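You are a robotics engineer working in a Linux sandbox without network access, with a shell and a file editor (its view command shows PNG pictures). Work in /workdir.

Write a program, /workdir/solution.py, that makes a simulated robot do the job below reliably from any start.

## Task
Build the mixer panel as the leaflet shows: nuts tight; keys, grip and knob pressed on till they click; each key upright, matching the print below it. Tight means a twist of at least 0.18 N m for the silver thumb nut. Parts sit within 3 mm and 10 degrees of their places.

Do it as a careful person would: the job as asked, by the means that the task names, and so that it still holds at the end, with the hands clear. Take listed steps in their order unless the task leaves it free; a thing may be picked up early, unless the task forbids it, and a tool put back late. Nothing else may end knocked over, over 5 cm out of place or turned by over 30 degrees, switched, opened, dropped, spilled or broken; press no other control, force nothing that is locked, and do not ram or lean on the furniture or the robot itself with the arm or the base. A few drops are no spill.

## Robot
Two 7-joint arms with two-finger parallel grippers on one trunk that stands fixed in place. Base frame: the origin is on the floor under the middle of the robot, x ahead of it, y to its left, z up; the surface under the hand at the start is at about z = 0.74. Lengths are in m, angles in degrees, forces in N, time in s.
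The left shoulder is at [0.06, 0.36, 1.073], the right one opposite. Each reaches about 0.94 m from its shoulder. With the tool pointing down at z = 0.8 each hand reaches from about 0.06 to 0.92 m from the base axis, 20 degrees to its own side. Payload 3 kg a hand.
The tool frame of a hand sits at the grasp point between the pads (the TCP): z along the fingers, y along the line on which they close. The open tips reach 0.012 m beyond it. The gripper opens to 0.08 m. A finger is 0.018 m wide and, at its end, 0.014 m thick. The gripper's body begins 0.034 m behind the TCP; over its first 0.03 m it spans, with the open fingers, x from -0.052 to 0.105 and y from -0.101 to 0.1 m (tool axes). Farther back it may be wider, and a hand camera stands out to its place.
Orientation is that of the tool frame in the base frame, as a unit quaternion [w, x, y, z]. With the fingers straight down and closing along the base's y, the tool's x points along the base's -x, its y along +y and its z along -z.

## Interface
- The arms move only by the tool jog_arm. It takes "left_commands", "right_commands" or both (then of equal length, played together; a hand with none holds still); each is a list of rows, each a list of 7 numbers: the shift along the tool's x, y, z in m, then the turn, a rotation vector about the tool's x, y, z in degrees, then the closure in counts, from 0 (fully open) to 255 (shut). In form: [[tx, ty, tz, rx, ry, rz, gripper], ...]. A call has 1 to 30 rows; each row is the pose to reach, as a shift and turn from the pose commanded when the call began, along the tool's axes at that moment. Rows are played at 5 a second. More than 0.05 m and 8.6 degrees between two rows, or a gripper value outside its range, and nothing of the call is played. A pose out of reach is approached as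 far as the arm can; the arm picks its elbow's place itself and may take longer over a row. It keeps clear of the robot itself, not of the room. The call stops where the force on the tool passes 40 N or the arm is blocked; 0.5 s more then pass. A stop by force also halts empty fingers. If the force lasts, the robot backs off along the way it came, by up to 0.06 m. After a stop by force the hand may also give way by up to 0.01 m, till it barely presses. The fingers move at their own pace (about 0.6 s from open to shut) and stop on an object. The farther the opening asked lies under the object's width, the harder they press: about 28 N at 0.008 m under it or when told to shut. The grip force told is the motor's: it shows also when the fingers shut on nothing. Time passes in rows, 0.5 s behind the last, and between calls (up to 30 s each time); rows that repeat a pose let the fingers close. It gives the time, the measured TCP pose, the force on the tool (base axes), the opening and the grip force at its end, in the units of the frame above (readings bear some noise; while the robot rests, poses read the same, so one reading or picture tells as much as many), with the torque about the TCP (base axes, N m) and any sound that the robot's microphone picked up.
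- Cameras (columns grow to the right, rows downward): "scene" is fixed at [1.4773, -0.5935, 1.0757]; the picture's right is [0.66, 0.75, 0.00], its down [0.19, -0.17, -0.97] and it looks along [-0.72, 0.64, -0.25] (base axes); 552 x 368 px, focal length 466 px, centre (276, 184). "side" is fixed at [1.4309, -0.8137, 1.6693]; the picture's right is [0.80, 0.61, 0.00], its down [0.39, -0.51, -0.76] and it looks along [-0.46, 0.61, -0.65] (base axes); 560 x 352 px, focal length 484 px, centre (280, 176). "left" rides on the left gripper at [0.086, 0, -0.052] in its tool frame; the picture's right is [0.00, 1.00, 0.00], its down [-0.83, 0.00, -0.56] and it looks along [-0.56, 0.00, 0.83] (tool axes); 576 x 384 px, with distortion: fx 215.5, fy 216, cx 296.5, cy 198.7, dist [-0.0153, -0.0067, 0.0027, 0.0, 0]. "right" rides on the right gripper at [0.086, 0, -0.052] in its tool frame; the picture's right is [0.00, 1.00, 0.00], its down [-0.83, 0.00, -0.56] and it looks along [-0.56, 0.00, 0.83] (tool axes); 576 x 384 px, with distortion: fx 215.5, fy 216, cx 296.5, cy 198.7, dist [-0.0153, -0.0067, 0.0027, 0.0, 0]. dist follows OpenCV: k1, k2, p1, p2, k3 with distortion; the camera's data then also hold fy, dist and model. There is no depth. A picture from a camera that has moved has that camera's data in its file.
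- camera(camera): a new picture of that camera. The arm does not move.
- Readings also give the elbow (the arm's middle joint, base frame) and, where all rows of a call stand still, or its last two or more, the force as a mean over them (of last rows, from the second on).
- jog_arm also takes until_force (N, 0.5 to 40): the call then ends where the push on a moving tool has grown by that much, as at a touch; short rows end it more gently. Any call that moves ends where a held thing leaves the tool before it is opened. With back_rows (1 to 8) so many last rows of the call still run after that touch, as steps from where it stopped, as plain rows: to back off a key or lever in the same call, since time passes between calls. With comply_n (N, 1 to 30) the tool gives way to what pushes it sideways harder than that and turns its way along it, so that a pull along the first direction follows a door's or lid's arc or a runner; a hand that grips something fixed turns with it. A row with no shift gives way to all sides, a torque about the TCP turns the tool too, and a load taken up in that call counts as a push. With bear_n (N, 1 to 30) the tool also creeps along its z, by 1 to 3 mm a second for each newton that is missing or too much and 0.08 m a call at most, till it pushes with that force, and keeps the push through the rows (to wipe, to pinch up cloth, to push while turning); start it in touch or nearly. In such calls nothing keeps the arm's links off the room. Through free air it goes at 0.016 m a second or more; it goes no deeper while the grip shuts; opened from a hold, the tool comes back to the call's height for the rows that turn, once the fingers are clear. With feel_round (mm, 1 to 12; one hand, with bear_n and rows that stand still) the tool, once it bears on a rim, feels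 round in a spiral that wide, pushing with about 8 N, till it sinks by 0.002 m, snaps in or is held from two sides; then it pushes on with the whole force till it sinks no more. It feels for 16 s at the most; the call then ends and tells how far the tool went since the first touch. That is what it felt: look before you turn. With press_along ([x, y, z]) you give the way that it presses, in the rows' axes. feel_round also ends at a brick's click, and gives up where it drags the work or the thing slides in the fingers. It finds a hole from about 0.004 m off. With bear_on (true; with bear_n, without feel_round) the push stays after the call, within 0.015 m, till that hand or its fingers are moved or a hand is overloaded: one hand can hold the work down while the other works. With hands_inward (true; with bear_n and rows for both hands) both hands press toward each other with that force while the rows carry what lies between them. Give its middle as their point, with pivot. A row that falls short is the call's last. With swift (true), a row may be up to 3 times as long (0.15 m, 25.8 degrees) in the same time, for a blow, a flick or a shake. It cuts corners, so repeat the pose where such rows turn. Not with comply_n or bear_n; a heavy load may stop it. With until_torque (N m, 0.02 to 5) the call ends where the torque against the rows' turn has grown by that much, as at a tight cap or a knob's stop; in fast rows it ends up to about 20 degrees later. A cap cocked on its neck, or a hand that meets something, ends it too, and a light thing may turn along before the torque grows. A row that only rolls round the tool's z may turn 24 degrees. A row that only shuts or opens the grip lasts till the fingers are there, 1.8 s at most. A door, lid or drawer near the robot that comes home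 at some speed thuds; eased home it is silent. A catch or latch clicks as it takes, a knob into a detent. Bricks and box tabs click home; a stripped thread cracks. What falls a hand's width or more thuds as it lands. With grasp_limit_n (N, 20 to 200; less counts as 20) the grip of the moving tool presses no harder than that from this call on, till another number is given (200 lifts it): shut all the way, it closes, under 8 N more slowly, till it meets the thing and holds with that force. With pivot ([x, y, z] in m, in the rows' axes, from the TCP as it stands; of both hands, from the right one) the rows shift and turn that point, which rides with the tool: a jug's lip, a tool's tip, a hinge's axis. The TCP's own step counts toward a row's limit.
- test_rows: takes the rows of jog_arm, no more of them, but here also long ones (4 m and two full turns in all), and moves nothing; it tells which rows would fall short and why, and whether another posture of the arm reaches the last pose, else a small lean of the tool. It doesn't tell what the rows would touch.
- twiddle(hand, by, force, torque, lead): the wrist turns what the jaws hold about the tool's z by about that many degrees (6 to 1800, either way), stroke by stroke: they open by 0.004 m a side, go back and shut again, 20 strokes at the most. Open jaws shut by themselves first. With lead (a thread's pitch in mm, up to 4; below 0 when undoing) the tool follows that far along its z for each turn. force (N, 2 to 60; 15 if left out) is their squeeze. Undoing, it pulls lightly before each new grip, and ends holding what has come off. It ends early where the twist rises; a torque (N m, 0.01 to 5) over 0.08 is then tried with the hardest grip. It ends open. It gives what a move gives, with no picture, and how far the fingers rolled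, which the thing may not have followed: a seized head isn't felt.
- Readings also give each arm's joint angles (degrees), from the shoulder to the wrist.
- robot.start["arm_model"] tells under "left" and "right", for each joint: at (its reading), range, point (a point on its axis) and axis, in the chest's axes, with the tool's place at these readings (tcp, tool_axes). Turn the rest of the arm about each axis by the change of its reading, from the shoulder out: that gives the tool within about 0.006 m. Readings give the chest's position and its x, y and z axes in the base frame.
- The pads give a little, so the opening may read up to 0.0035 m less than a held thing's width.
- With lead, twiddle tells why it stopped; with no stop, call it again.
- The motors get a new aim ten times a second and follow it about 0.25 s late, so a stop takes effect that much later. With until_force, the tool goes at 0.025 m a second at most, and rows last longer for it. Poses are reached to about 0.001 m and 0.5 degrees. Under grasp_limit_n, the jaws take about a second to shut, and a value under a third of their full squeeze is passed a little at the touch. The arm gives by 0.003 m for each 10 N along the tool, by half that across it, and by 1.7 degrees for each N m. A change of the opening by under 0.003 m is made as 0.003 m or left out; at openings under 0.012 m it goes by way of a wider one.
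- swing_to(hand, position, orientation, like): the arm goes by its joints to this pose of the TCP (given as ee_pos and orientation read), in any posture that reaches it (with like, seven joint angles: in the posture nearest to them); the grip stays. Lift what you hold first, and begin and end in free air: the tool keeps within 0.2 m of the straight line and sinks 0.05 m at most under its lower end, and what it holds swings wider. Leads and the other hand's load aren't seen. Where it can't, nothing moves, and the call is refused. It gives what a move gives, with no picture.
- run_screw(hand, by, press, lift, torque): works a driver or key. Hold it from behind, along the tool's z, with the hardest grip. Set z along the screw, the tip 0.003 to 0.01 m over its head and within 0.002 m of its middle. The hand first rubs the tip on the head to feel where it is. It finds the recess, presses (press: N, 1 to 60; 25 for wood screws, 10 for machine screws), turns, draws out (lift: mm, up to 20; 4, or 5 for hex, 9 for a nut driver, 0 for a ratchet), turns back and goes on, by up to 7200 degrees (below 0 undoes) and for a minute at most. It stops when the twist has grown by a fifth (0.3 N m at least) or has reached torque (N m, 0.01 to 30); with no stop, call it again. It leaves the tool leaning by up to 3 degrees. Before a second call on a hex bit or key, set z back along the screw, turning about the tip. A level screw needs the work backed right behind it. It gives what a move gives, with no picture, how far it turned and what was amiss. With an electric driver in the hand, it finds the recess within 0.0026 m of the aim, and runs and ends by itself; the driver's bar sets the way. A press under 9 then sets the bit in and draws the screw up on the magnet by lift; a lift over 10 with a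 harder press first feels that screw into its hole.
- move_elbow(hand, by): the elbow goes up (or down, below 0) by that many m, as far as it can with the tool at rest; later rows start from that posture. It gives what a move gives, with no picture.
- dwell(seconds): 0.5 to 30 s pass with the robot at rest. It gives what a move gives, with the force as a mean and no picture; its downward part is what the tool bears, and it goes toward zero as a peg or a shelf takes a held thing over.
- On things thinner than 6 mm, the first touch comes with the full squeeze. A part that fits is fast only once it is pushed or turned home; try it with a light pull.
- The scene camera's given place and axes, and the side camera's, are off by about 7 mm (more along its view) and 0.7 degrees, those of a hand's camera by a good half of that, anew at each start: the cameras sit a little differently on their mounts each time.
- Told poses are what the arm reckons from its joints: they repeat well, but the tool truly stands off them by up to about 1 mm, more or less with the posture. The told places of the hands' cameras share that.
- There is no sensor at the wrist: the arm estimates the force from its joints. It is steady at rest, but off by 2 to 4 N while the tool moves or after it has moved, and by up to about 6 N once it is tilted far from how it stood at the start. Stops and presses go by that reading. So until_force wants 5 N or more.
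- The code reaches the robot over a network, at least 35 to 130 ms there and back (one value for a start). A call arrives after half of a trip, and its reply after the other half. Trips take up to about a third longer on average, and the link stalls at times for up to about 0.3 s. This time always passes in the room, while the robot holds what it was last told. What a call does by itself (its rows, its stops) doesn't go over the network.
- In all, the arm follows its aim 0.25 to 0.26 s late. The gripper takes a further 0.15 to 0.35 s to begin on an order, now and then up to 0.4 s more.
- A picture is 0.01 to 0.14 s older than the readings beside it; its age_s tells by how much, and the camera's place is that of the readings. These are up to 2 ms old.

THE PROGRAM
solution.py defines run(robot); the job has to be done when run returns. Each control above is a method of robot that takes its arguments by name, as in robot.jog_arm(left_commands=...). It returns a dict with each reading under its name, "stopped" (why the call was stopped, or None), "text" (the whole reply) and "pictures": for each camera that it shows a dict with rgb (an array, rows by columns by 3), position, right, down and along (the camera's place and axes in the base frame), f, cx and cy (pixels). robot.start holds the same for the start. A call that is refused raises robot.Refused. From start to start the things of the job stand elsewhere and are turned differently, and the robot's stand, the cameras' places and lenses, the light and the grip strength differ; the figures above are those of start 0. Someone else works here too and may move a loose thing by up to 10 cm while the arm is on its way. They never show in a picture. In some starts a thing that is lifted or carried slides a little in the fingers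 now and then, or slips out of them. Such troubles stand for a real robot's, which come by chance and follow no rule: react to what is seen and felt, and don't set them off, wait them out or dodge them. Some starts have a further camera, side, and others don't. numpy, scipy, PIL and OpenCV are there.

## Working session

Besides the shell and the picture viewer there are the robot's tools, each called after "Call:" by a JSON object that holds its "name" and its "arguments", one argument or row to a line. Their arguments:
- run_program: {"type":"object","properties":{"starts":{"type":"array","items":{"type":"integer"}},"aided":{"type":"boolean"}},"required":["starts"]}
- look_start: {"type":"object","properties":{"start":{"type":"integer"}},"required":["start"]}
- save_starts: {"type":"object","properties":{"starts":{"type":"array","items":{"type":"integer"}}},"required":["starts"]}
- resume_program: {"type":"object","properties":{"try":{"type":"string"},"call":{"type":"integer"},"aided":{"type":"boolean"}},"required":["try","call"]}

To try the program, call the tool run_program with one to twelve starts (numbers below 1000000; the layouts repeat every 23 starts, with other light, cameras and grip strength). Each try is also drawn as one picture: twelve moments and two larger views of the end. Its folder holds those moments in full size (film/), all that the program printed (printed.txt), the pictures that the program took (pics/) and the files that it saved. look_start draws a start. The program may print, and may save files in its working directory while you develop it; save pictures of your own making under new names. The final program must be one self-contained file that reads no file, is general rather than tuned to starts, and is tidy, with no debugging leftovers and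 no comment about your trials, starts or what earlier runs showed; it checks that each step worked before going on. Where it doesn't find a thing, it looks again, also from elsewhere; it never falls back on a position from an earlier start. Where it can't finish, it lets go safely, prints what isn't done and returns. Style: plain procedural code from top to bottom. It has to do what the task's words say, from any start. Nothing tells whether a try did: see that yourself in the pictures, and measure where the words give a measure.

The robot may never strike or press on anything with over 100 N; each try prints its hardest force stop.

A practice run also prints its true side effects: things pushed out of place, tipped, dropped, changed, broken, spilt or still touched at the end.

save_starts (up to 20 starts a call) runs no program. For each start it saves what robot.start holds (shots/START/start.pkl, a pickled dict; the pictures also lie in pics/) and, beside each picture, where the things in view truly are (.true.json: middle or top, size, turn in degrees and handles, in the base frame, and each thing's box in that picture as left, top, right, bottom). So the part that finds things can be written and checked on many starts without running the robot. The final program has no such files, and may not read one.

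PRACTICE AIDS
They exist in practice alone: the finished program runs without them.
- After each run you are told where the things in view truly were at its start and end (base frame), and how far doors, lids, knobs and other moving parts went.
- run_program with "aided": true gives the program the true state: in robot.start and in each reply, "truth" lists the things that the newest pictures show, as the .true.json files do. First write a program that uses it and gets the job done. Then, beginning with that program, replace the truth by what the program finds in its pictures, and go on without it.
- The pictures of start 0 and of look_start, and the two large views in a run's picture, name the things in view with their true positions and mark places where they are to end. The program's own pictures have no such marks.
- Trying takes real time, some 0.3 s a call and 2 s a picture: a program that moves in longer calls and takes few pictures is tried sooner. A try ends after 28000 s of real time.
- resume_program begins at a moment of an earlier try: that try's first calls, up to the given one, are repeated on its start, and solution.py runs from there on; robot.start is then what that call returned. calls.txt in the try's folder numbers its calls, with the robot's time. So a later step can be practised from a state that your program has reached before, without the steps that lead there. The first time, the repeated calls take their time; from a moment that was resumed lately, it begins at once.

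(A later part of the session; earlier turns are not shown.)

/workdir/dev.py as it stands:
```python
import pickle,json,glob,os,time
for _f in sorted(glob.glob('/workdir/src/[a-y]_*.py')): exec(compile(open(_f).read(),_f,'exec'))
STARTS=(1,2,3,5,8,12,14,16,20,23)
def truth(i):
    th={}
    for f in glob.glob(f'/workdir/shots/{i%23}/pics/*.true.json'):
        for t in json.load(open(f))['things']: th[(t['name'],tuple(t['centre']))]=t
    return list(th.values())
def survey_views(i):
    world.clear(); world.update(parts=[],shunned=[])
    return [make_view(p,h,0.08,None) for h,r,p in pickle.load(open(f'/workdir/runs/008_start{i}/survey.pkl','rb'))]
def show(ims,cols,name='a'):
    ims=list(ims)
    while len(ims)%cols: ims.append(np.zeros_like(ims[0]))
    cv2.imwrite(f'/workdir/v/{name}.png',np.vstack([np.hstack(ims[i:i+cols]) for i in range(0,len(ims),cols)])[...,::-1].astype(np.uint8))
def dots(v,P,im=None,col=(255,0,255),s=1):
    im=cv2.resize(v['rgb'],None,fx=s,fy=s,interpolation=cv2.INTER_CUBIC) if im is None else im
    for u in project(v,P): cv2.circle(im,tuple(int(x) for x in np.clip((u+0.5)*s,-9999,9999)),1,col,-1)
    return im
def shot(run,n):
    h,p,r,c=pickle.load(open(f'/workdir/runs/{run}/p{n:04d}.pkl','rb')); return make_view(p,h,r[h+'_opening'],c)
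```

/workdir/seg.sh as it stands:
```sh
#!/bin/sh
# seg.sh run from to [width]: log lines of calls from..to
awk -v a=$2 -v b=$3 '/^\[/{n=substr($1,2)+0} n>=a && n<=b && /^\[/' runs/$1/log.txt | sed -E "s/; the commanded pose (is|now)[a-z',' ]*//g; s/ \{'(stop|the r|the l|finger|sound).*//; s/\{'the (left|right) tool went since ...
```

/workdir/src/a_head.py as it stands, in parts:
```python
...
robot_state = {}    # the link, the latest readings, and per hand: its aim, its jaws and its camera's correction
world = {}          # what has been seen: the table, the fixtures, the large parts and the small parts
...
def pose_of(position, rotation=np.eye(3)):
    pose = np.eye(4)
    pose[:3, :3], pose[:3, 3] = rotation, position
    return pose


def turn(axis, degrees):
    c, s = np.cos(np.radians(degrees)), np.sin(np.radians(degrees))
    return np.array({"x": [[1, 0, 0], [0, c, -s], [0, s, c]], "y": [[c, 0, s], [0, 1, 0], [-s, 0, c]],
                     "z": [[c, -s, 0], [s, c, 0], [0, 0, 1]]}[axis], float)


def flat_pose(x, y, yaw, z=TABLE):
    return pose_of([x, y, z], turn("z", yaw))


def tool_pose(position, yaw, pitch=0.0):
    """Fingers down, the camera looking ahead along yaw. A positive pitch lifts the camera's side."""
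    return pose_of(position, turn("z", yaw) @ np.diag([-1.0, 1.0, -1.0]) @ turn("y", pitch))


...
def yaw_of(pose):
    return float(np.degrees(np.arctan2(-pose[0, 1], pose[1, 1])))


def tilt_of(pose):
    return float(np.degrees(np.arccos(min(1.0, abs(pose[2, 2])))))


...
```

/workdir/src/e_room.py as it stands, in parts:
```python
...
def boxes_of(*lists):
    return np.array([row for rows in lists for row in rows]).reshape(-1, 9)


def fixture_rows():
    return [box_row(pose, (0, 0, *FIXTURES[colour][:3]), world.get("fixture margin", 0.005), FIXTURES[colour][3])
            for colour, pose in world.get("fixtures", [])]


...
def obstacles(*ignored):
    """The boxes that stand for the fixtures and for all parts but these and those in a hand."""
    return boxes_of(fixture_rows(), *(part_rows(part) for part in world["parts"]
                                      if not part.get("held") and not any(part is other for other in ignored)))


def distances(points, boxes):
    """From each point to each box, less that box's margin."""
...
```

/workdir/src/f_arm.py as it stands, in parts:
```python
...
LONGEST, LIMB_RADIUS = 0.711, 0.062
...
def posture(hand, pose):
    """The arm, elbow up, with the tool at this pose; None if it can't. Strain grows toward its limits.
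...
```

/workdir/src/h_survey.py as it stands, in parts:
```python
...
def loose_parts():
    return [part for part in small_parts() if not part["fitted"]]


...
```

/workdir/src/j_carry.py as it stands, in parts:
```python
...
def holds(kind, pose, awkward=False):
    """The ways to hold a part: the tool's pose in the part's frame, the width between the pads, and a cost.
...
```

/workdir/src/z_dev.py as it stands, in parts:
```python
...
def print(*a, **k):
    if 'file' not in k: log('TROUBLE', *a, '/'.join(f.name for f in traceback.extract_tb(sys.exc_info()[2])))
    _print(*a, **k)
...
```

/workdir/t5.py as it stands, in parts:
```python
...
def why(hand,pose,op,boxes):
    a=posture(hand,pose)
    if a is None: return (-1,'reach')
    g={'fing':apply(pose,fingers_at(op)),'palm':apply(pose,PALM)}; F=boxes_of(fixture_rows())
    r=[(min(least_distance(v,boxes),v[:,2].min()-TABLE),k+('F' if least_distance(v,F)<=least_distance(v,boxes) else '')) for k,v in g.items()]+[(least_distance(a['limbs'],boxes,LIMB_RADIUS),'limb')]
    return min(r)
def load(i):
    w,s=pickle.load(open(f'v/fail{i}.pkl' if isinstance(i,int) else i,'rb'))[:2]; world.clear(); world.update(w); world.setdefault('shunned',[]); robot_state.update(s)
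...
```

```bash
cd /workdir; grep -E "TROUBLE|the force on the tool p" runs/020_start{11,17,18,22}/log.txt | cut -c10-220 | grep -v "does not click" | sed -E "s/attempt\///g; s/\/g\//\//g"
```

```text
start11/log.txt:[244 664s] TROUBLE the nut has left the fingers screw_on/put_nut_on/bring_over/take/check_held
start11/log.txt:[586 1802s] TROUBLE the right hand finds no clear way press_on/bring_over/plan_small/set_aside/carry_to_table/put_down/travel
start11/log.txt:[697 2027s] TROUBLE something is in the way at the grip press_on/bring_over/plan_small/stand_up/set_aside/carry_to_table/take
start11/log.txt:[725 2083s] TROUBLE something is in the way at the grip press_on/bring_over/plan_small/stand_up/set_aside/carry_to_table/take
start17/log.txt:[107 224s] jog_arm right 21 place_chassis/bring_chassis  [730.4, -159.4, 779.0] F [-0.5, 0.6, 1.1] o 0.0123 0.2 STOP stopped in row 14 (right hand): the force on the tool passed its limit
start17/log.txt:       right joints allow a turn about the tool's z of: [80.0, -300.0] | stops so far: 1, the hardest at 40 N | stopped in row 14 (right hand): the force on the tool passed its limit at 40 N (the
start17/log.txt:[309 1242s] TROUBLE the red 4 lies otherwise than planned press_on/bring_over/take
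start17/log.txt:[360 1363s] jog_arm right 3 g/take/set_jaws  [431.6, -263.5, 757.6] F [0.2, 1.1, 0.0] o 0.0175 27.4 STOP stopped in row 1 (right hand): the force on the tool passed its limit at 40 N (the reading
start17/log.txt:       right joints allow a turn about the tool's z of: [290.0, -120.0] | stops so far: 2, the hardest at 40 N | stopped in row 1 (right hand): the force on the tool passed its limit at 40 N (the
start17/log.txt:[596 1844s] TROUBLE no hand can bring the grip to its place press_on/bring_over/plan_small
start17/log.txt:[612 1883s] TROUBLE something is in the way at the grip press_on/bring_over/plan_small/stand_up/set_aside/carry_to_table/take
start18/log.txt:[185 397s] TROUBLE the panel is not where it was fit_flat
start18/log.txt:[281 747s] TROUBLE the left hand was stopped on its way: stopped in row 5 (left hand): the held thing left the tool; the commanded pose is now the measured one screw_on/put_nut_on/bring_o
start18/log.txt:[306 800s] TROUBLE the left hand was stopped on its way: stopped in row 19 (left hand): the held thing left the tool; the commanded pose is now the measured one screw_on/put_nut_on/next_p
start18/log.txt:[397 1125s] TROUBLE a white part is not where it was screw_on/put_nut_on/next_part/set_upright
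start22/log.txt:[92 206s] TROUBLE the panel is not where it was fit_flat
start22/log.txt:[127 280s] TROUBLE the chassis is not where it was fit_flat/bring_chassis/inspect_panel/measure_panel/measure_large
start22/log.txt:[484 1634s] TROUBLE the red 1 lies otherwise than planned press_on/bring_over/take
start22/log.txt:[721 2077s] TROUBLE no hand can bring the grip to its place press_on/bring_over/plan_small
start22/log.txt:[721 2077s] TROUBLE no hand can bring the grip to its place press_on/bring_over/plan_small
```

```bash
cd /workdir; ./seg.sh 020_start17 100 110 200; echo; ./seg.sh 020_start17 355 363 200; echo; ./seg.sh 020_start17 585 668 150 | grep -vE "camera|travel |slide " ; echo;  ./seg.sh 020_start11 690 782 150 | grep -vE "camera|travel |overview"
```

```text
[100 205s] camera left bring_chassis/inspect_panel/look_from/look
[100 205s] >> measure_large ('chassis', '[765.9, 30.5, 740.0] y124.8 t0.0') 2.8s
[100 205s] >> measure_panel [765.9, 30.5, 740.0] y124.8 t0.0 2.8s
[100 205s] >> plan_strokes [(29, 7, '[713.3, -60.2, 740.0] y102.4 t0.0')] 0.4s
[101 205s] left 20 look_from/travel/travel  [498.1, 497.8, 1101.7] F [-0.6, 0.4, 0.5] o 0.0798 0.0  
[102 212s] right 18 inspect_panel/look_from/travel  [775.1, -19.5, 873.8] F [0.9, -0.5, -0.6] o 0.0801 0.0  
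[103 216s] camera right bring_chassis/inspect_panel/look_from/look
[103 216s] >> measure_large ('chassis', '[765.4, 31.1, 740.0] y125.1 t0.0') 2.2s
[103 216s] >> measure_panel [765.4, 31.1, 740.0] y125.1 t0.0 2.2s
[104 216s] right 6 place_chassis/bring_chassis/travel  [792.1, -106.9, 808.2] F [0.2, 0.1, 0.1] o 0.0245 0.0  
[105 219s] right 10 bring_chassis/lower {'until_force': 12} [792.4, -106.5, 778.8] F [1.1, 0.6, 2.1] o 0.0245 0.1  
[105 222s] >> lower 0.8 2.3s
[106 222s] right 3 place_chassis/bring_chassis/set_jaws  [792.0, -107.0, 778.8] F [-1.9, -1.7, 3.7] o 0.0129 1.4  
[107 224s] right 21 place_chassis/bring_chassis  [730.4, -159.4, 779.0] F [-0.5, 0.6, 1.1] o 0.0123 0.2 STOP r14: the force on the tool passed its limit at 40 N (the readings are from after the stop){
[108 227s] right 3 place_chassis/bring_chassis/set_jaws  [730.4, -159.5, 779.0] F [0.6, 0.3, -0.1] o 0.0245 0.1 
[109 229s] right 3 place_chassis/bring_chassis/slide  [730.2, -158.9, 813.9] F [-1.3, -0.3, -0.7] o 0.0245 0.1 
[110 230s] right 6 inspect_panel/look_from/travel  [743.8, -23.1, 882.0] F [0.0, -1.1, -0.5] o 0.0801 0.1 

[355 1349s] camera right take/inspect_panel/look_from/look
[355 1349s] >> measure_panel [699.9, -27.2, 740.0] y94.4 t0.0 0.0s
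[356 1349s] right 16 inspect/look_from/travel  [517.0, -230.8, 794.4] F [0.1, 1.4, 0.1] o 0.0801 0.0 
[357 1354s] camera right take/inspect/look_from/look
[357 1354s] >> measure_small ('red 2', '[430.6, -262.2, 740.0] y-121.9 t0.0') 0.2s
[358 1354s] right 29 g/take/travel  [431.8, -263.0, 787.5] F [-0.1, -0.1, 0.5] o 0.0333 0.0 
[359 1361s] right 8 g/take/slide {'until_force': 14} [431.7, -263.5, 757.6] F [-0.2, 0.0, 0.6] o 0.0333 0.1 
[360 1363s] right 3 g/take/set_jaws  [431.6, -263.5, 757.6] F [0.2, 1.1, 0.0] o 0.0175 27.4 STOP r1: the force on the tool passed its limit at 40 N (the readings are from after the stop){'stops so far
[361 1364s] right 5 g/take/slide  [431.8, -263.6, 787.7] F [1.0, 1.3, -1.5] o 0.0175 27.1 
[361 1366s] >> take ('red 2', 'right', 18, (9.9), [-0.2, 0.3, 0.1, 2.8, 3.2, 1.7]) 26.2s
[362 1366s] right 28 g/put_down/travel  [648.3, -349.9, 782.8] F [-0.3, -0.8, 0.0] o 0.0175 26.8 
[363 1372s] right 9 put_down/lower {'until_force': 8} [648.2, -349.6, 758.0] F [1.2, 1.1, 0.8] o 0.0175 26.7 
[363 1375s] >> lower 0.4 3.8s

[586 1824s] left 3 g/take/set_jaws  [589.3, 311.6, 758.9] F [-1.0, 0.7, 1.0] o 0.0199 27.2 
[587 1828s] >> take ('knob', 'left', 0, (1.2), [-0.1, -0.4, 0.1, 4.0, -4.0, -0.3]) 22.4s
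[589 1831s] >> measure_panel [699.8, -27.2, 740.0] y94.2 t0.0 0.0s
[591 1832s] left 10 press_on/lower {'until_force': 8} [644.8, 41.1, 790.3] F [-0.3, -0.8, 0.9] o 0.0199 27.0 STOP r8: touch{'stops so far': '2, the ha
[591 1834s] >> lower 3.4 7.4s
[592 1834s] left 8 press_on/bear_down {'bear_n': 28, } [645.7, 40.4, 786.8] F [-11.9, 4.8, 29.4] o 0.0199 27.4  {'heard': 'snap', 'stops so far': '2, 
[593 1836s] left 3 press_on/let_go/set_jaws  [645.7, 40.2, 786.8] F [-0.7, -0.1, 0.1] o 0.0259 0.1 
[594 1840s] DONE press_on ('knob',)
[594 1840s] >> plan_strokes [] 0.0s
[596 1844s] >> measure_small ('grip', '[521.6, 276.4, 748.0] y-111.5 t90.0') 0.1s
[596 1844s] >> examine ('grip', 90, '[521.6, 276.4, 748.0] y-111.5 t90.0') 7.5s
[596 1844s] TROUBLE no hand can bring the grip to its place press_on/bring_over/plan_small
[596 1844s] >> plan_strokes [] 0.9s
[598 1855s] >> measure_panel [699.6, -26.7, 740.0] y94.3 t0.0 0.1s
[600 1858s] >> measure_small ('grip', '[521.9, 276.1, 748.0] y-112.0 t90.0') 0.2s
[603 1862s] left 3 g/take/set_jaws  [507.0, 281.9, 755.6] F [2.1, 0.7, 0.7] o 0.043 27.1 
[604 1866s] >> take ('grip', 'left', 26, (8.3), [-0.2, 0.0, 0.3, 0.6, -0.8, 2.4]) 21.9s
[606 1868s] left 9 put_down/lower {'until_force': 8} [557.9, 324.8, 755.7] F [1.2, 1.2, 0.8] o 0.043 26.8 
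[606 1870s] >> lower 0.1 2.9s
[607 1870s] left 3 put_down/let_go/set_jaws  [558.0, 324.8, 755.7] F [0.7, 1.4, 0.4] o 0.0542 0.0 
[608 1873s] >> put_down ('grip', '[573.9, 325.0, 748.0] y-90.1 t90.0') 7.9s
[610 1879s] >> measure_small ('grip', '[573.7, 324.8, 748.0] y-89.8 t90.0') 0.2s
[612 1883s] TROUBLE something is in the way at the grip press_on/bring_over/plan_small/stand_up/set_aside/carry_to_table/take
[623 1900s] >> search grip 18.4s
[623 1900s] >> plan_strokes [] 1.0s
[626 1915s] >> measure_small ('grip', '[573.1, 324.4, 748.0] y-89.8 t90.0') 0.2s
[630 1920s] left 3 g/take/set_jaws  [552.9, 324.5, 756.5] F [-0.4, -0.1, 0.3] o 0.043 27.4 
[631 1923s] >> take ('grip', 'left', 0, (2.1), [0.2, 0.1, -0.2, 4.0, -3.3, 0.0]) 19.7s
[634 1930s] left 9 put_down/lower {'until_force': 8} [566.0, 324.5, 756.3] F [-0.1, 0.2, 1.1] o 0.043 27.0 STOP r9: touch{'stops so far': '3, the hard
[634 1933s] >> lower -0.2 3.1s
[635 1933s] left 3 put_down/let_go/set_jaws  [565.9, 324.5, 756.3] F [-0.2, 0.1, 1.0] o 0.0542 0.0 
[636 1936s] >> put_down ('grip', '[545.9, 324.7, 748.0] y89.8 t90.0') 14.6s
[638 1942s] >> measure_small ('grip', '[545.5, 325.0, 748.0] y90.0 t90.0') 0.2s
[642 1947s] left 3 g/take/set_jaws  [568.6, 324.7, 755.6] F [-0.9, 1.3, -0.3] o 0.043 26.9 
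[643 1950s] >> take ('grip', 'left', 22, (3.9), [0.3, 0.3, 0.1, -0.2, -0.4, 0.0]) 14.0s
[646 1958s] left 9 put_down/lower {'until_force': 8} [565.5, 325.1, 765.2] F [-1.7, 0.5, 4.1] o 0.043 26.4 
[646 1960s] >> lower -0.2 2.8s
[647 1960s] left 3 put_down/let_go/set_jaws  [565.7, 325.1, 764.1] F [-1.1, 0.1, 0.9] o 0.0542 0.0 
[648 1963s] >> put_down ('grip', '[573.6, 324.8, 748.0] y-90.0 t90.0') 17.1s
[650 1965s] >> measure_small ('grip', '[564.7, 325.4, 740.0] y90.1 t0.0') 0.7s
[650 1965s] >> examine ('grip', 0, '[564.7, 325.4, 740.0] y90.1 t0.0') 6.1s
[652 1971s] >> measure_small ('grip', '[564.5, 325.5, 740.0] y90.0 t0.0') 1.4s
[657 1978s] left 3 g/take/set_jaws  [564.2, 326.0, 763.8] F [-0.6, 0.3, 1.0] o 0.0434 26.9 
[658 1982s] >> take ('grip', 'left', 0, (0.8), [0.6, 0.2, 0.2, -4.0, -6.0, 6.7]) 16.5s
[660 1985s] >> measure_panel [699.9, -26.7, 740.0] y94.3 t0.0 0.0s
[663 1987s] left 9 press_on/lower {'until_force': 8} [710.8, 22.5, 819.3] F [-0.7, 0.2, 0.3] o 0.0434 27.4 STOP r7: touch{'stops so far': '3, the hard
[663 1989s] >> lower 4.5 6.0s
[664 1989s] left 8 press_on/bear_down {'bear_n': 28, } [710.7, 21.9, 818.1] F [-11.8, 7.1, 28.0] o 0.0434 26.7  {'heard': 'snap', 'stops so far': '3, 
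[665 1992s] left 3 press_on/let_go/set_jaws  [710.7, 21.7, 818.1] F [-1.3, 1.5, -0.3] o 0.0504 0.0 
[666 1996s] DONE press_on ('grip',)

[690 2009s] right 3 put_down/let_go/set_jaws  [556.7, -109.5, 756.7] F [-0.5, 1.2, 0.9] o 0.0543 0.1  
[691 2011s] right 4 put_down/let_go/slide  [556.0, -109.8, 791.2] F [-0.2, 1.2, -0.8] o 0.0543 0.1  
[691 2012s] >> put_down ('grip', '[574.3, -109.5, 748.0] y-89.8 t90.0') 10.9s
[695 2023s] >> measure_small ('grip', '[574.3, -109.1, 748.0] y-89.6 t90.0') 0.3s
[697 2025s] left 8 g/take/slide {'until_force': 14} [551.9, -108.5, 773.8] F [1.1, -0.7, 0.1] o 0.0551 0.1 STOP r5: the arm was blocked{'the left fore
[697 2027s] TROUBLE something is in the way at the grip press_on/bring_over/plan_small/stand_up/set_aside/carry_to_table/take
[698 2027s] left 6 free_hand/slide  [552.3, -108.8, 814.3] F [1.1, -0.6, -0.1] o 0.0551 0.0 
[707 2042s] >> search grip 17.0s
[707 2042s] >> plan_strokes [] 1.0s
[709 2053s] >> measure_small ('grip', '[573.9, -108.3, 748.0] y-90.2 t90.0') 0.1s
[711 2055s] right 8 g/take/slide {'until_force': 14} [554.3, -107.9, 756.4] F [-0.6, 1.4, 0.5] o 0.064 0.1 
[712 2057s] right 2 take/settle/slide  [553.8, -108.2, 756.4] F [0.6, 1.3, 0.3] o 0.064 0.1 
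[713 2058s] right 2 take/settle/slide  [554.0, -108.7, 756.6] F [0.0, 1.3, 1.2] o 0.064 0.1 
[714 2059s] right 3 g/take/set_jaws  [554.0, -108.5, 756.7] F [-0.1, 1.3, 1.3] o 0.0434 23.5 
[715 2060s] right 5 g/take/slide  [553.8, -108.4, 786.4] F [-1.0, 0.7, -0.3] o 0.0434 23.3 
[715 2062s] >> take ('grip', 'right', 0, (1.3), [-0.1, -0.2, 0.1, 0.0, -4.0, 4.0]) 16.8s
[717 2064s] right 9 put_down/lower {'until_force': 8} [555.0, -107.4, 756.6] F [0.1, 2.6, 1.1] o 0.0434 22.7 
[717 2066s] >> lower -0.1 2.9s
[718 2066s] right 3 put_down/let_go/set_jaws  [555.0, -107.4, 756.7] F [0.0, 2.5, 1.3] o 0.0543 0.1 
[719 2068s] right 4 put_down/let_go/slide  [554.3, -107.3, 790.9] F [0.8, 1.7, 0.3] o 0.0543 0.1 
[719 2069s] >> put_down ('grip', '[572.4, -117.0, 748.0] y-119.8 t90.0') 8.1s
[723 2079s] >> measure_small ('grip', '[572.7, -116.6, 748.0] y-119.3 t90.0') 0.4s
[725 2081s] left 8 g/take/slide {'until_force': 14} [553.5, -105.4, 762.6] F [1.4, -0.2, 0.2] o 0.0551 0.1 STOP r7: the arm was blocked{'the left fore
[725 2083s] TROUBLE something is in the way at the grip press_on/bring_over/plan_small/stand_up/set_aside/carry_to_table/take
[726 2083s] left 6 free_hand/slide  [553.6, -105.3, 803.9] F [0.9, -0.7, -0.1] o 0.0551 0.1 
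[735 2100s] >> search grip 18.6s
[735 2100s] >> plan_strokes [] 0.9s
[737 2112s] >> measure_small ('grip', '[572.4, -115.5, 748.0] y-119.3 t90.0') 0.2s
[739 2114s] right 8 g/take/slide {'until_force': 14} [555.7, -105.3, 756.3] F [0.7, 2.2, -0.5] o 0.064 0.1 
[740 2116s] right 2 take/settle/slide  [555.4, -106.4, 756.6] F [0.3, 2.3, 0.3] o 0.064 0.1 
[741 2117s] right 2 take/settle/slide  [554.7, -105.2, 756.6] F [-0.5, 1.1, 1.4] o 0.064 0.1 
[742 2118s] right 3 g/take/set_jaws  [554.7, -105.1, 756.6] F [0.0, 1.6, 0.6] o 0.0434 22.9 
[743 2120s] right 5 g/take/slide  [555.5, -105.5, 786.6] F [-0.8, 0.8, -0.2] o 0.0434 22.9 
[743 2121s] >> take ('grip', 'right', 0, (1.5), [0.5, 0.0, -0.6, 7.2, -6.3, -4.0]) 17.8s
[745 2125s] right 9 put_down/lower {'until_force': 8} [559.2, -116.0, 756.4] F [-1.1, 1.8, 1.7] o 0.0434 22.8 
[745 2128s] >> lower -0.2 2.9s
[746 2128s] right 3 put_down/let_go/set_jaws  [559.1, -115.9, 756.5] F [-0.4, 2.6, 1.0] o 0.0543 0.2 
[747 2129s] right 4 put_down/let_go/slide  [559.5, -116.1, 791.2] F [-2.0, 1.9, 0.1] o 0.0543 0.0 
[747 2130s] >> put_down ('grip', '[559.6, -95.4, 748.0] y-0.2 t90.0') 11.3s
[749 2132s] >> measure_small ('grip', '[559.2, -93.8, 748.0] y0.4 t90.0') 0.3s
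[752 2136s] right 8 g/take/slide {'until_force': 14} [558.9, -116.3, 755.6] F [-1.3, 1.9, 0.4] o 0.0551 0.1 
[753 2138s] right 2 take/settle/slide  [559.7, -117.4, 756.6] F [0.5, 2.0, 0.3] o 0.0551 0.2 
[754 2139s] right 2 take/settle/slide  [558.5, -117.4, 755.5] F [0.9, 0.7, -0.6] o 0.0551 0.1 
[755 2140s] right 3 g/take/set_jaws  [558.5, -117.4, 755.5] F [0.9, 0.7, -0.5] o 0.0434 23.3 
[756 2142s] right 5 g/take/slide  [558.6, -117.7, 785.0] F [-0.1, 1.4, -0.8] o 0.0434 23.1 
[756 2144s] >> take ('grip', 'right', 22, (4.8), [0.7, 0.3, -0.4, -1.7, 4.0, 0.8]) 13.2s
[758 2148s] right 9 put_down/lower {'until_force': 8} [565.5, -110.5, 765.5] F [-0.4, -0.5, 0.8] o 0.0434 23.2 
[758 2150s] >> lower -0.3 3.4s
[759 2150s] right 3 put_down/let_go/set_jaws  [565.5, -110.7, 764.6] F [0.2, -0.9, 1.0] o 0.0543 0.0 
[760 2152s] right 4 put_down/let_go/slide  [565.4, -110.5, 800.1] F [0.7, 1.4, -0.1] o 0.0543 0.1 
[760 2153s] >> put_down ('grip', '[573.3, -113.5, 748.0] y-105.5 t90.0') 13.2s
[762 2155s] >> measure_small ('grip', '[563.1, -108.6, 740.0] y73.8 t0.0') 0.8s
[762 2155s] >> examine ('grip', 0, '[563.1, -108.6, 740.0] y73.8 t0.0') 7.4s
[765 2163s] >> measure_small ('grip', '[563.6, -108.5, 740.0] y73.8 t0.0') 1.0s
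[767 2166s] right 8 g/take/slide {'until_force': 14} [563.7, -108.4, 763.5] F [-0.9, 1.4, 0.9] o 0.064 0.0 
[768 2168s] right 2 take/settle/slide  [563.7, -108.1, 764.6] F [-0.9, 1.4, 0.0] o 0.064 0.0 
[769 2169s] right 2 take/settle/slide  [563.6, -109.3, 763.7] F [-0.8, 0.3, 0.5] o 0.064 0.0 
[770 2170s] right 3 g/take/set_jaws  [563.6, -109.3, 763.7] F [-0.9, 0.3, 0.5] o 0.0434 23.1 
[771 2172s] right 5 g/take/slide  [563.3, -109.0, 793.8] F [0.0, 1.9, 1.0] o 0.0434 23.0 
[771 2174s] >> take ('grip', 'right', 0, (1.1), [-0.9, -0.3, 0.3, -4.8, 5.4, 6.7]) 18.0s
[773 2177s] >> measure_panel [656.0, 130.0, 740.0] y161.4 t0.0 0.0s
[774 2177s] right 2 press_on/bring_over/slide  [616.1, 157.8, 833.4] F [-0.2, 0.9, 0.5] o 0.0434 23.0 
[775 2178s] right 2 bring_over/settle/slide  [616.0, 158.7, 833.7] F [-0.7, 0.7, 0.6] o 0.0434 23.2 
[776 2179s] right 2 bring_over/settle/slide  [616.2, 158.6, 834.5] F [-0.7, 1.7, -0.9] o 0.0434 22.4 
[777 2180s] right 9 press_on/lower {'until_force': 8} [616.3, 158.7, 827.5] F [-0.6, -0.3, 1.1] o 0.0434 23.4 STOP r4: touch{'stops so far': 2, 'stopp
[777 2182s] >> lower 12.8 3.2s
[778 2182s] right 8 press_on/bear_down {'bear_n': 28, , 'feel_round': 3} [614.4, 157.3, 817.3] F [-0.5, -0.1, 3.3] o 0.0434 22.6 STOP r8: it sank and 
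[779 2186s] right 3 press_on/let_go/set_jaws  [615.4, 157.3, 817.4] F [-0.4, 1.6, 1.3] o 0.0494 0.0 
[780 2188s] right 4 press_on/let_go/slide  [614.9, 157.5, 852.1] F [0.0, 1.2, -0.5] o 0.0494 0.2 
[780 2190s] DONE press_on ('grip',)
```

```bash
cd /workdir; grep -E "arm was blocked" runs/020_start*/log.txt | grep -v jog_arm | cut -c1-420; grep -E "^\[(360|107) " -A1 runs/020_start17/log.txt | grep -v "^\[" | cut -c1-500; sed -n 1,60p src/f_arm.py; sed -n 1,14p src/c_large.py; grep -n "FIXTURES" -B1 -A3 src/c_large.py | head -30
```

```text
runs/020_start11/log.txt:       left joints allow a turn about the tool's z of: [300.0, -100.0] | the left forearm leant on something, up to 25 N | stops so far: 1 | stopped in row 5 (left hand): the arm was blocked; the commanded pose is now the measured one
runs/020_start11/log.txt:       left joints allow a turn about the tool's z of: [270.0, -150.0] | the left forearm leant on something, up to 25 N | stops so far: 2 | stopped in row 7 (left hand): the arm was blocked; the commanded pose is now the measured one
runs/020_start17/log.txt:       left joints allow a turn about the tool's z of: [290.0, -180.0] | the left forearm leant on something, up to 18 N | stops so far: 3, the hardest at 40 N | stopped in row 7 (left hand): the arm was blocked; the commanded pose is now the measured one
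       right joints allow a turn about the tool's z of: [80.0, -300.0] | stops so far: 1, the hardest at 40 N | stopped in row 14 (right hand): the force on the tool passed its limit at 40 N (the readings are from after the stop); the commanded pose is now the measured one
--
       right joints allow a turn about the tool's z of: [290.0, -120.0] | stops so far: 2, the hardest at 40 N | stopped in row 1 (right hand): the force on the tool passed its limit at 40 N (the readings are from after the stop); the commanded pose is now the measured one


# ---------------------------------------------------------------- what an arm can do

SIDE = {"left": 1.0, "right": -1.0}
SHOULDER = np.array([0.06, 0.36, 1.073])
UPPER_ARM, FOREARM, ELBOW_STEP, WRIST_STEP, HAND_LENGTH = 0.316, 0.384, 0.0825, 0.088, 0.2104
UP = np.array([0.0, 0.0, 1.0])
LONGEST, LIMB_RADIUS = 0.711, 0.062
SIXTHS = np.linspace(0, 1, 6)[:, None]
ROLL_RANGE = (-195.0, 105.0)


def cross(a, b):
    return np.array([a[1] * b[2] - a[2] * b[1], a[2] * b[0] - a[0] * b[2], a[0] * b[1] - a[1] * b[0]])


def shoulder_of(hand):
    return SHOULDER * [1, SIDE[hand], 1]


def stretch(hand, points):
    """The level distance of places from the shoulder."""
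    return np.linalg.norm(np.asarray(points)[..., :2] - shoulder_of(hand)[:2], axis=-1)


def bearing(hand, place):
    """The direction from the shoulder to a place."""
    offset = place[:2] - shoulder_of(hand)[:2]
    return float(np.degrees(np.arctan2(offset[1], offset[0])))


def posture(hand, pose):
    """The arm, elbow up, with the tool at this pose; None if it can't. Strain grows toward its limits.

    The limbs are the middles of balls that make up the wrist, the forearm with its bulge, and the elbow.
    """
    shoulder, fingers = shoulder_of(hand), pose[:3, 2]
    hub = pose[:3, 3] - HAND_LENGTH * fingers
    upper, fore = np.hypot(UPPER_ARM, ELBOW_STEP), np.hypot(FOREARM, ELBOW_STEP)
    hinge = normal = unit(cross(UP, hub - shoulder))
    for _ in range(4):
        wrist = hub - WRIST_STEP * unit(cross(fingers, hinge))
        span = float(np.linalg.norm(wrist - shoulder))
        if not 0.25 < span < LONGEST + 0.04:
            return None
        line = (wrist - shoulder) / span
        normal = unit(cross(UP, line))
        above = cross(line, normal)
        bend = np.arccos(min(1.0, (fore ** 2 + span ** 2 - upper ** 2) / (2 * fore * span)))
        lean = bend + np.arctan2(ELBOW_STEP, FOREARM)
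        forearm = np.cos(lean) * line - np.sin(lean) * above
        hinge = cross(forearm, fingers)
        hinge = unit(hinge * np.sign(hinge @ normal) + 0.03 * normal)
    link = unit(cross(fingers, hinge))
    twist = np.degrees(np.arccos(min(1.0, hinge @ normal)))
    flex = np.degrees(np.arctan2(forearm @ link, forearm @ fingers))
    roll = wrap(SIDE[hand] * np.degrees(np.arctan2(-link @ pose[:3, 1], -link @ pose[:3, 0])) + 45) - 45
    if span > LONGEST or twist > 70 or not -22 < flex < 165 or not ROLL_RANGE[0] < roll < ROLL_RANGE[1]:
        return None


# ---------------------------------------------------------------- the large parts: shapes

STUDS = [(x, y) for x in (-0.128, 0.128) for y in (-0.058, 0.058)]
KEY_PLACES = {**{f"red {n + 1}": (-0.09 + 0.032 * n, 0.004) for n in range(4)},
              **{f"green {n + 1}": (-0.09 + 0.032 * n, -0.036) for n in range(4)},
              "yellow": (0.09, -0.036), "white": (0.09, 0.004)}
KNOB_PLACE, FADER_PLACE, DISPLAY_PLACE = (0.072, 0.05), (0.048, -0.014), (-0.022, 0.05)
PLACES = {**KEY_PLACES, "knob": KNOB_PLACE, "grip": FADER_PLACE}
HALF_SIZE = {"chassis": (0.145, 0.075), "board": (0.138, 0.068), "plate": (0.145, 0.075)}
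CHIPS = [(-0.07, 0.042, 0.0094, 0.0094), (-0.03, 0.046, 0.0104, 0.0044), (0.01, 0.04, 0.0064, 0.0064)]
HANDLES = {"board": (0.048, -0.006), "plate": (-0.008, 0.05)}    # on the fader's body and on the display
WALL_TOP, LINER_TOP, STUD_TOP = 0.024, 0.0085, 0.041
130-# Per colour: half length, half width, height, and by how much the front leans back for each m of height.
131:FIXTURES = {"pale": (0.096, 0.21, 0.265, 0.555), "red": (0.111, 0.076, 0.086, 0.0), "tan": (0.1, 0.06, 0.084, 0.0)}
132-
133-
134-def spot_table(shares):
--
152-    """The pose near one of the guesses at which a fixture covers its colour, and not the table's, in the pictures."""
153:    body, samples = solid(*FIXTURES[colour]), []
154-    for view in views:
155-        points = np.vstack([apply(guess, body) for guess in guesses])
156-        if ((points - view["camera"][:3, 3]) @ view["camera"][:3, 2]).min() > 0.02:
--
172-    def footprint(x, y):
173:        body = within(x, y, (0, 0, *FIXTURES["pale"][:2]))
174:        return [("pale", 0.5 * body), ("bare", 2.0 * within(x, y, (0, 0, *FIXTURES["pale"][:2]), 0.015) - 4.0 * body)]
175-    pose, score = best_match(shares, footprint, 0.26, table, range(-90, 90, 2))
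176-    facing = apply(inverse(pose), [MAP_X[table].mean(), MAP_Y[table].mean(), TABLE])[0] > 0
177-    guesses = [("pale", [pose @ flat_pose(0, 0, 0 if facing else 180, 0)])] if score > 0.4 else []
```

```bash
cd /workdir; ./seg.sh 020_start17 609 613 250;  cat > t16.py <<'E'
from t5 import *
for run,cp,pos,yaw,at in (('020_start17','cp_19',(.5737,.3248),-89.8,None),('020_start11','cp_19',(.5743,-.1091),-89.6,None),('020_start11','cp_19',(.5727,-.1166),-119.3,None)):
    load(f'runs/{run}/{cp}.pkl'); print(run,[(c,p[:2,3].round(3),round(yaw_of(p))) for c,p in world['fixtures']])
    g=[p for p in loose_parts() if p['kind']=='grip'][0]
    pose=flat_pose(*pos,yaw,.748)@pose_of(np.zeros(3),turn('x',90)); g['pose']=pose
    for m in (0.005,0.0):
      world['fixture margin']=m; F=boxes_of(fixture_rows())
      for H,w,c in holds('grip',pose):
        t=pose@H; a=posture('left',t)
        if a and abs(tilt_of(t)-24)<3 and m==0.0: 
            d=distances(a['limbs'],F).min(1)-LIMB_RADIUS
            print((t[:3,3]*1000).round(),'fingers',t[:3,2].round(2),'x',t[:3,0].round(2),'limb',(d.min()*1000).round(),d.argmin(),a['limbs'][d.argmin()].round(3),'elbow',a['elbow'].round(2),'roll',round(a['roll']))
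E
python3 t16.py
```

```text
[609 1873s] left 24 inspect/look_from/travel  [633.1, 324.1, 820.7] F [-0.4, -0.1, -0.7] o 0.0801 0.1 
[610 1879s] camera left take/inspect/look_from/look
[610 1879s] >> measure_small ('grip', '[573.7, 324.8, 748.0] y-89.8 t90.0') 0.2s
[611 1879s] left 4 g/take/travel  [550.5, 324.6, 786.6] F [-0.8, -0.3, -0.2] o 0.0549 0.0 
[612 1881s] left 8 g/take/slide {'until_force': 14} [550.8, 324.2, 763.9] F [-0.1, -0.1, -0.2] o 0.0549 0.1 STOP r7: the arm was blocked{'the left forearm leant on something, up to 18 N': '', 'stops so far': '3, the hardest at 40 N', 'stopped in row 
[612 1883s] TROUBLE something is in the way at the grip press_on/bring_over/plan_small/stand_up/set_aside/carry_to_table/take
[613 1883s] left 6 free_hand/slide  [550.6, 323.9, 803.8] F [-0.8, 0.9, -0.7] o 0.0549 0.1 
020_start17 [('pale', array([0.393, 0.01 ]), 0), ('red', array([ 0.39 , -0.456]), 179), ('tan', array([0.37 , 0.428]), 83)]
[551. 325. 756.] fingers [ 0.37  0.   -0.93] x [-0.93 -0.   -0.37] limb 7.0 12 [0.39  0.289 0.918] elbow [0.29 0.33 1.3 ] roll 0
[557. 325. 756.] fingers [-0.37 -0.   -0.93] x [-0.93 -0.    0.37] limb 127.0 12 [0.553 0.293 0.984] elbow [0.31 0.34 1.29] roll 2
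[557. 325. 756.] fingers [-0.44 -0.   -0.9 ] x [ 0.9   0.   -0.44] limb 140.0 12 [0.569 0.293 0.984] elbow [0.31 0.34 1.28] roll -178
[557. 325. 756.] fingers [-0.37 -0.   -0.93] x [ 0.93  0.   -0.37] limb 127.0 12 [0.553 0.293 0.984] elbow [0.31 0.34 1.29] roll -178
[551. 325. 756.] fingers [ 0.37  0.   -0.93] x [0.93 0.   0.37] limb 7.0 12 [0.39  0.289 0.918] elbow [0.29 0.33 1.3 ] roll -180
020_start11 [('pale', array([0.332, 0.05 ]), 2), ('red', array([ 0.34 , -0.455]), 179), ('tan', array([0.32 , 0.428]), 82)]
[ 551. -109.  756.] fingers [ 0.44  0.   -0.9 ] x [-0.9  -0.01 -0.44] limb 36.0 12 [ 0.435 -0.022  0.934] elbow [0.27 0.16 1.23] roll 91
[ 551. -109.  756.] fingers [ 0.37  0.   -0.93] x [-0.93 -0.01 -0.37] limb 34.0 12 [ 0.432 -0.027  0.936] elbow [0.27 0.16 1.23] roll 82
[ 557. -109.  756.] fingers [-0.37 -0.   -0.93] x [-0.93 -0.01  0.37] limb 99.0 13 [0.301 0.159 1.164] elbow [0.3  0.16 1.16] roll 32
[ 558. -109.  756.] fingers [-0.44 -0.   -0.9 ] x [ 0.9   0.01 -0.44] limb 83.0 13 [0.307 0.16  1.147] elbow [0.31 0.16 1.15] roll -148
[ 557. -109.  756.] fingers [-0.37 -0.   -0.93] x [ 0.93  0.01 -0.37] limb 99.0 13 [0.301 0.159 1.164] elbow [0.3  0.16 1.16] roll -148
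[ 551. -109.  756.] fingers [ 0.37  0.   -0.93] x [0.93 0.01 0.37] limb 34.0 12 [ 0.432 -0.027  0.936] elbow [0.27 0.16 1.23] roll -98
020_start11 [('pale', array([0.332, 0.05 ]), 2), ('red', array([ 0.34 , -0.455]), 179), ('tan', array([0.32 , 0.428]), 82)]
[ 552. -105.  756.] fingers [ 0.38 -0.21 -0.9 ] x [-0.78  0.44 -0.44] limb 9.0 14 [0.426 0.091 0.887] elbow [0.27 0.17 1.23] roll -45
[ 552. -105.  756.] fingers [ 0.33 -0.18 -0.93] x [-0.81  0.45 -0.37] limb 48.0 12 [0.451 0.002 0.926] elbow [0.28 0.18 1.23] roll 32
[ 558. -108.  756.] fingers [-0.33  0.18 -0.93] x [-0.81  0.45  0.37] limb 76.0 13 [0.297 0.147 1.142] elbow [0.3  0.15 1.14] roll 11
[ 559. -109.  756.] fingers [-0.38  0.21 -0.9 ] x [ 0.78 -0.44 -0.44] limb 48.0 13 [0.302 0.145 1.113] elbow [0.3  0.14 1.11] roll -169
[ 558. -108.  756.] fingers [-0.33  0.18 -0.93] x [ 0.81 -0.45 -0.37] limb 76.0 13 [0.297 0.147 1.142] elbow [0.3  0.15 1.14] roll -169
[ 552. -105.  756.] fingers [ 0.33 -0.18 -0.93] x [ 0.81 -0.45  0.37] limb 48.0 12 [0.451 0.002 0.926] elbow [0.28 0.18 1.23] roll -148
```

```bash
cd /workdir; cat > t16.py <<'E'
from t5 import *
load('runs/020_start0/cp_end.pkl')
a=robot_state['left']['aim']; print(a.round(3), yaw_of(a), robot_state['readings']['left_joint angles'], robot_state['readings']['left_elbow'], posture('left',a) and posture('left',a)['roll'])
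for y in range(0,360,20):
    p=posture('left',tool_pose(a[:3,3],y)); print(y, p and round(p['roll']),end='; ')
print(why('left',a,.08,obstacles()))
E
python3 t16.py; grep -E "^\[28[5-7] " -A1 runs/020_start0/log.txt | grep -o "left joints allow[^|]*"
```

```text
[[ 0.334 -0.942  0.009  0.619]
 [-0.942 -0.334  0.016 -0.117]
 [-0.012 -0.014 -1.     0.824]
 [ 0.     0.     0.     1.   ]] 109.53262247589329 [13.3, 59.4, 39.2, 75.9, -40.7, 59.0, -190.6] [0.344, 0.239, 1.179] None
0 40; 20 60; 40 80; 60 100; 80 None; 100 None; 120 None; 140 -180; 160 -160; 180 -140; 200 -120; 220 -100; 240 -80; 260 -60; 280 -40; 300 -20; 320 0; 340 20; (-1, 'reach')
```

```bash
cd /workdir; ls runs/020_start18 | grep -v -E "^p0|^cp_" ; ls runs/020_start18/film | head -20; for s in 11 17 18 21 22; do grep -E "^\[.*twiddle" runs/020_start$s/log.txt | sed -E "s/.*\] twiddle (left|right).*\} \[[^,]*, [^,]*, ([0-9.]*)\] F.*o [0-9.]* [0-9.]* (STOP)?.*'fingers rolled': ([0-9.]*).*/\2:\4\3/" | tr '\n' ' '; echo; done
```

```text
calls.txt
film
film.png
log.txt
pics
printed.txt
solution.py
00_0s.png
01_63s.png
02_117s.png
03_191s.png
04_278s.png
05_437s.png
06_639s.png
07_1014s.png
08_1186s.png
09_1568s.png
10_1848s.png
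11_2189s.png
791.3:1080.0 790.7:920.0 790.5:149.0STOP 790.6:1080.0 788.9:930.0 789.3:149.0STOP 790.7:1080.0 789.7:950.0 789.4:148.0STOP 793.3:1080.0 791.2:940.0 790.7:149.0STOP 
792.8:1000.0 791.3:900.0 790.8:274.0STOP 791.6:990.0 790.4:900.0 791.3:308.0STOP 791.9:1080.0 789.9:930.0 789.8:149.0STOP 790.5:1080.0 788.9:950.0 788.8:149.0STOP 
791.0:1080.0 789.7:920.0 789.6:141.0STOP 791.6:1080.0 789.6:930.0 789.4:149.0STOP 791.2:1080.0 789.0:930.0 788.7:149.0STOP 791.0:1060.0 789.5:900.0 788.5:183.0STOP 
792.4:1040.0 790.6:900.0 790.1:216.0STOP 791.0:1080.0 789.4:930.0 789.5:149.0STOP 790.6:990.0 789.1:900.0 788.5:300.0STOP 789.6:1020.0 787.1:900.0 786.4:274.0STOP 
790.7:990.0 788.5:900.0 787.4:290.0STOP 790.6:1040.0 787.8:900.0 787.7:255.0STOP 792.6:940.0 790.5:900.0 789.5:326.0STOP 792.1:1080.0 790.6:940.0 790.7:149.0STOP 
```

View /workdir/runs/020_start18/film.png

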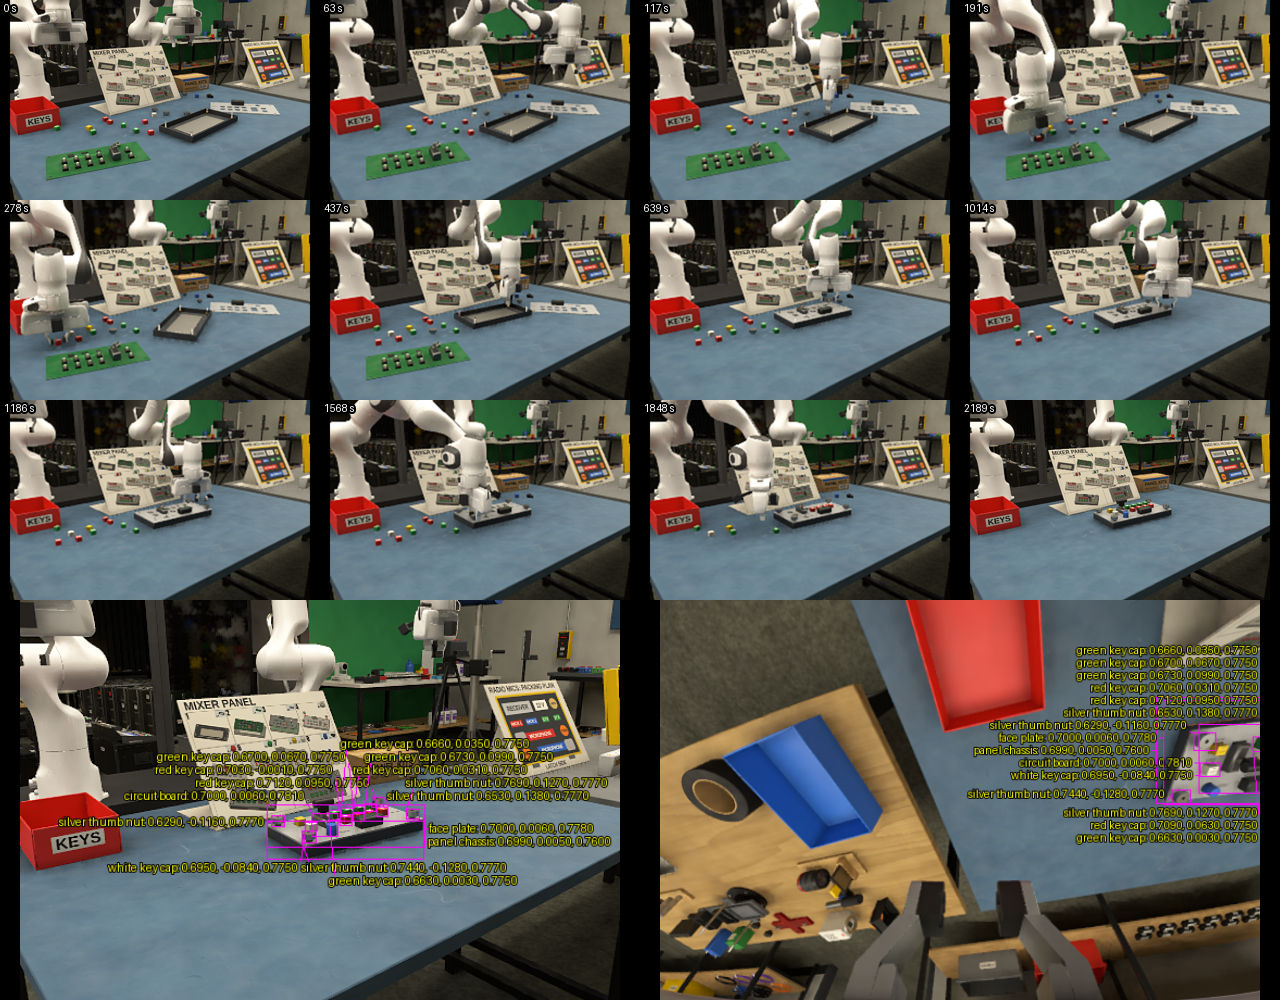

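```bash
cd /workdir; sed -n 14,62p src/c_large.py; cat t12.py | head -30; cat dev.py | head -40
```

```text
WALL_TOP, LINER_TOP, STUD_TOP = 0.024, 0.0085, 0.041

# Boxes that make up each part: x, y, half length, half width, top.
BLOCKS = {
    "chassis": [(0, 0, 0.1, 0.045, LINER_TOP)] + [(0, s * 0.073, 0.145, 0.002, WALL_TOP) for s in (-1, 1)]
    + [(s * 0.143, 0, 0.002, 0.075, WALL_TOP) for s in (-1, 1)] + [(*at, 0.004, 0.004, STUD_TOP) for at in STUDS],
    "board": [(0, 0, 0.138, 0.068, 0.003), (*FADER_PLACE, 0.012, 0.028, 0.026), (*FADER_PLACE, 0.006, 0.006, 0.046),
              (*KNOB_PLACE, 0.007, 0.007, 0.025)] + [(*at, 0.007, 0.007, 0.019) for at in KEY_PLACES.values()],
    "plate": [(0, 0, 0.145, 0.075, 0.003), (*DISPLAY_PLACE, 0.029, 0.012, 0.025)]}


def outline(x, y, half_x, half_y, z, step=0.005):
    """Points along a rectangle, each with the edge's direction; the inside lies to the left of it."""
    ends = np.array([[x - half_x, y - half_y, z], [x + half_x, y - half_y, z],
                     [x + half_x, y + half_y, z], [x - half_x, y + half_y, z]])
    sides = []
    for start, end in zip(ends, np.roll(ends, -1, 0)):
        count = max(2, int(np.linalg.norm(end - start) / step))
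        shares = np.arange(1, count + 1)[:, None] / (count + 1)
        sides.append(np.c_[start + shares * (end - start), np.tile(unit(end - start), (count, 1))])
    return np.vstack(sides)


def circle(x, y, radius, z, count=8):
    angles = np.arange(count) * 2 * np.pi / count
    cos, sin, zero = np.cos(angles), np.sin(angles), np.zeros(count)
    return np.c_[x + radius * cos, y + radius * sin, zero + z, -sin, cos, zero]


def edges(lines, colour):
    """Edge points, with the mix of red, green and blue that is greater inside than outside."""
    lines = np.vstack(lines)
    return np.c_[lines, np.tile(colour, (len(lines), 1))]


EDGES = {
    "chassis": np.vstack([edges([outline(0, 0, 0.1, 0.045, LINER_TOP)], (1, 0, 0))]),
    "board": np.vstack([edges([outline(0, 0, 0.138, 0.068, 0.0016)], (0, 1, -1)),
                        edges([circle(*at, 0.0037, 0.0016) for at in STUDS], (0, -1, 1)),
                        edges([outline(*chip, 0.0029, 0.004) for chip in CHIPS], (0, -1, 0))]),
    "plate": np.vstack([edges([outline(0, 0, 0.145, 0.075, 0.002)], (1, 0, 0)),
                        edges([circle(*at, 0.0035, 0.002) for at in STUDS] + [circle(*KNOB_PLACE, 0.0112, 0.002, 16)]
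                              + [outline(*at, 0.01, 0.01, 0.002) for at in KEY_PLACES.values()]
                              + [outline(*FADER_PLACE, 0.0133, 0.0293, 0.002)], (-1, 0, 0))])}


# ---------------------------------------------------------------- the map of the table

CELL = 0.005
from t5 import *
import re
def shots(run):
    out=[]
    for l in open(f'runs/{run}/log.txt'):
        m=re.match(r'\[(\d+) \d+s\] SHOT (\w+) (\[.*\])',l)
        if m: out.append((int(m[1]),m[2],np.array(eval(m[3]))/1000))
    return out
def crop(v,p,r=42,s=1.8,im=None):
    u=project(v,p); M=np.array([[s,0,s*(r-u[0])],[0,s,s*(r-u[1])]]); return cv2.warpAffine(v['rgb'] if im is None else im,M,(int(2*r*s),)*2,flags=cv2.INTER_CUBIC)
if __name__=='__main__':
    ims=[]
    for run in ('019_start4','019_start14','019_start10'):
        load(f'runs/{run}/cp_2.pkl')
        for n,k,p in shots(run):
            im=crop(shot(run,n),p); cv2.putText(im,f'{run[9:]}:{n}',(2,12),0,.4,(255,255,0)); ims.append(im)
    print(len(ims)); show(ims,12)
import pickle,json,glob,os,time
for _f in sorted(glob.glob('/workdir/src/[a-y]_*.py')): exec(compile(open(_f).read(),_f,'exec'))
STARTS=(1,2,3,5,8,12,14,16,20,23)
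def truth(i):
    th={}
    for f in glob.glob(f'/workdir/shots/{i%23}/pics/*.true.json'):
        for t in json.load(open(f))['things']: th[(t['name'],tuple(t['centre']))]=t
    return list(th.values())
def survey_views(i):
    world.clear(); world.update(parts=[],shunned=[])
    return [make_view(p,h,0.08,None) for h,r,p in pickle.load(open(f'/workdir/runs/008_start{i}/survey.pkl','rb'))]
def show(ims,cols,name='a'):
    ims=list(ims)
    while len(ims)%cols: ims.append(np.zeros_like(ims[0]))
    cv2.imwrite(f'/workdir/v/{name}.png',np.vstack([np.hstack(ims[i:i+cols]) for i in range(0,len(ims),cols)])[...,::-1].astype(np.uint8))
def dots(v,P,im=None,col=(255,0,255),s=1):
    im=cv2.resize(v['rgb'],None,fx=s,fy=s,interpolation=cv2.INTER_CUBIC) if im is None else im
    for u in project(v,P): cv2.circle(im,tuple(int(x) for x in np.clip((u+0.5)*s,-9999,9999)),1,col,-1)
    return im
def shot(run,n):
    h,p,r,c=pickle.load(open(f'/workdir/runs/{run}/p{n:04d}.pkl','rb')); return make_view(p,h,r[h+'_opening'],c)
```

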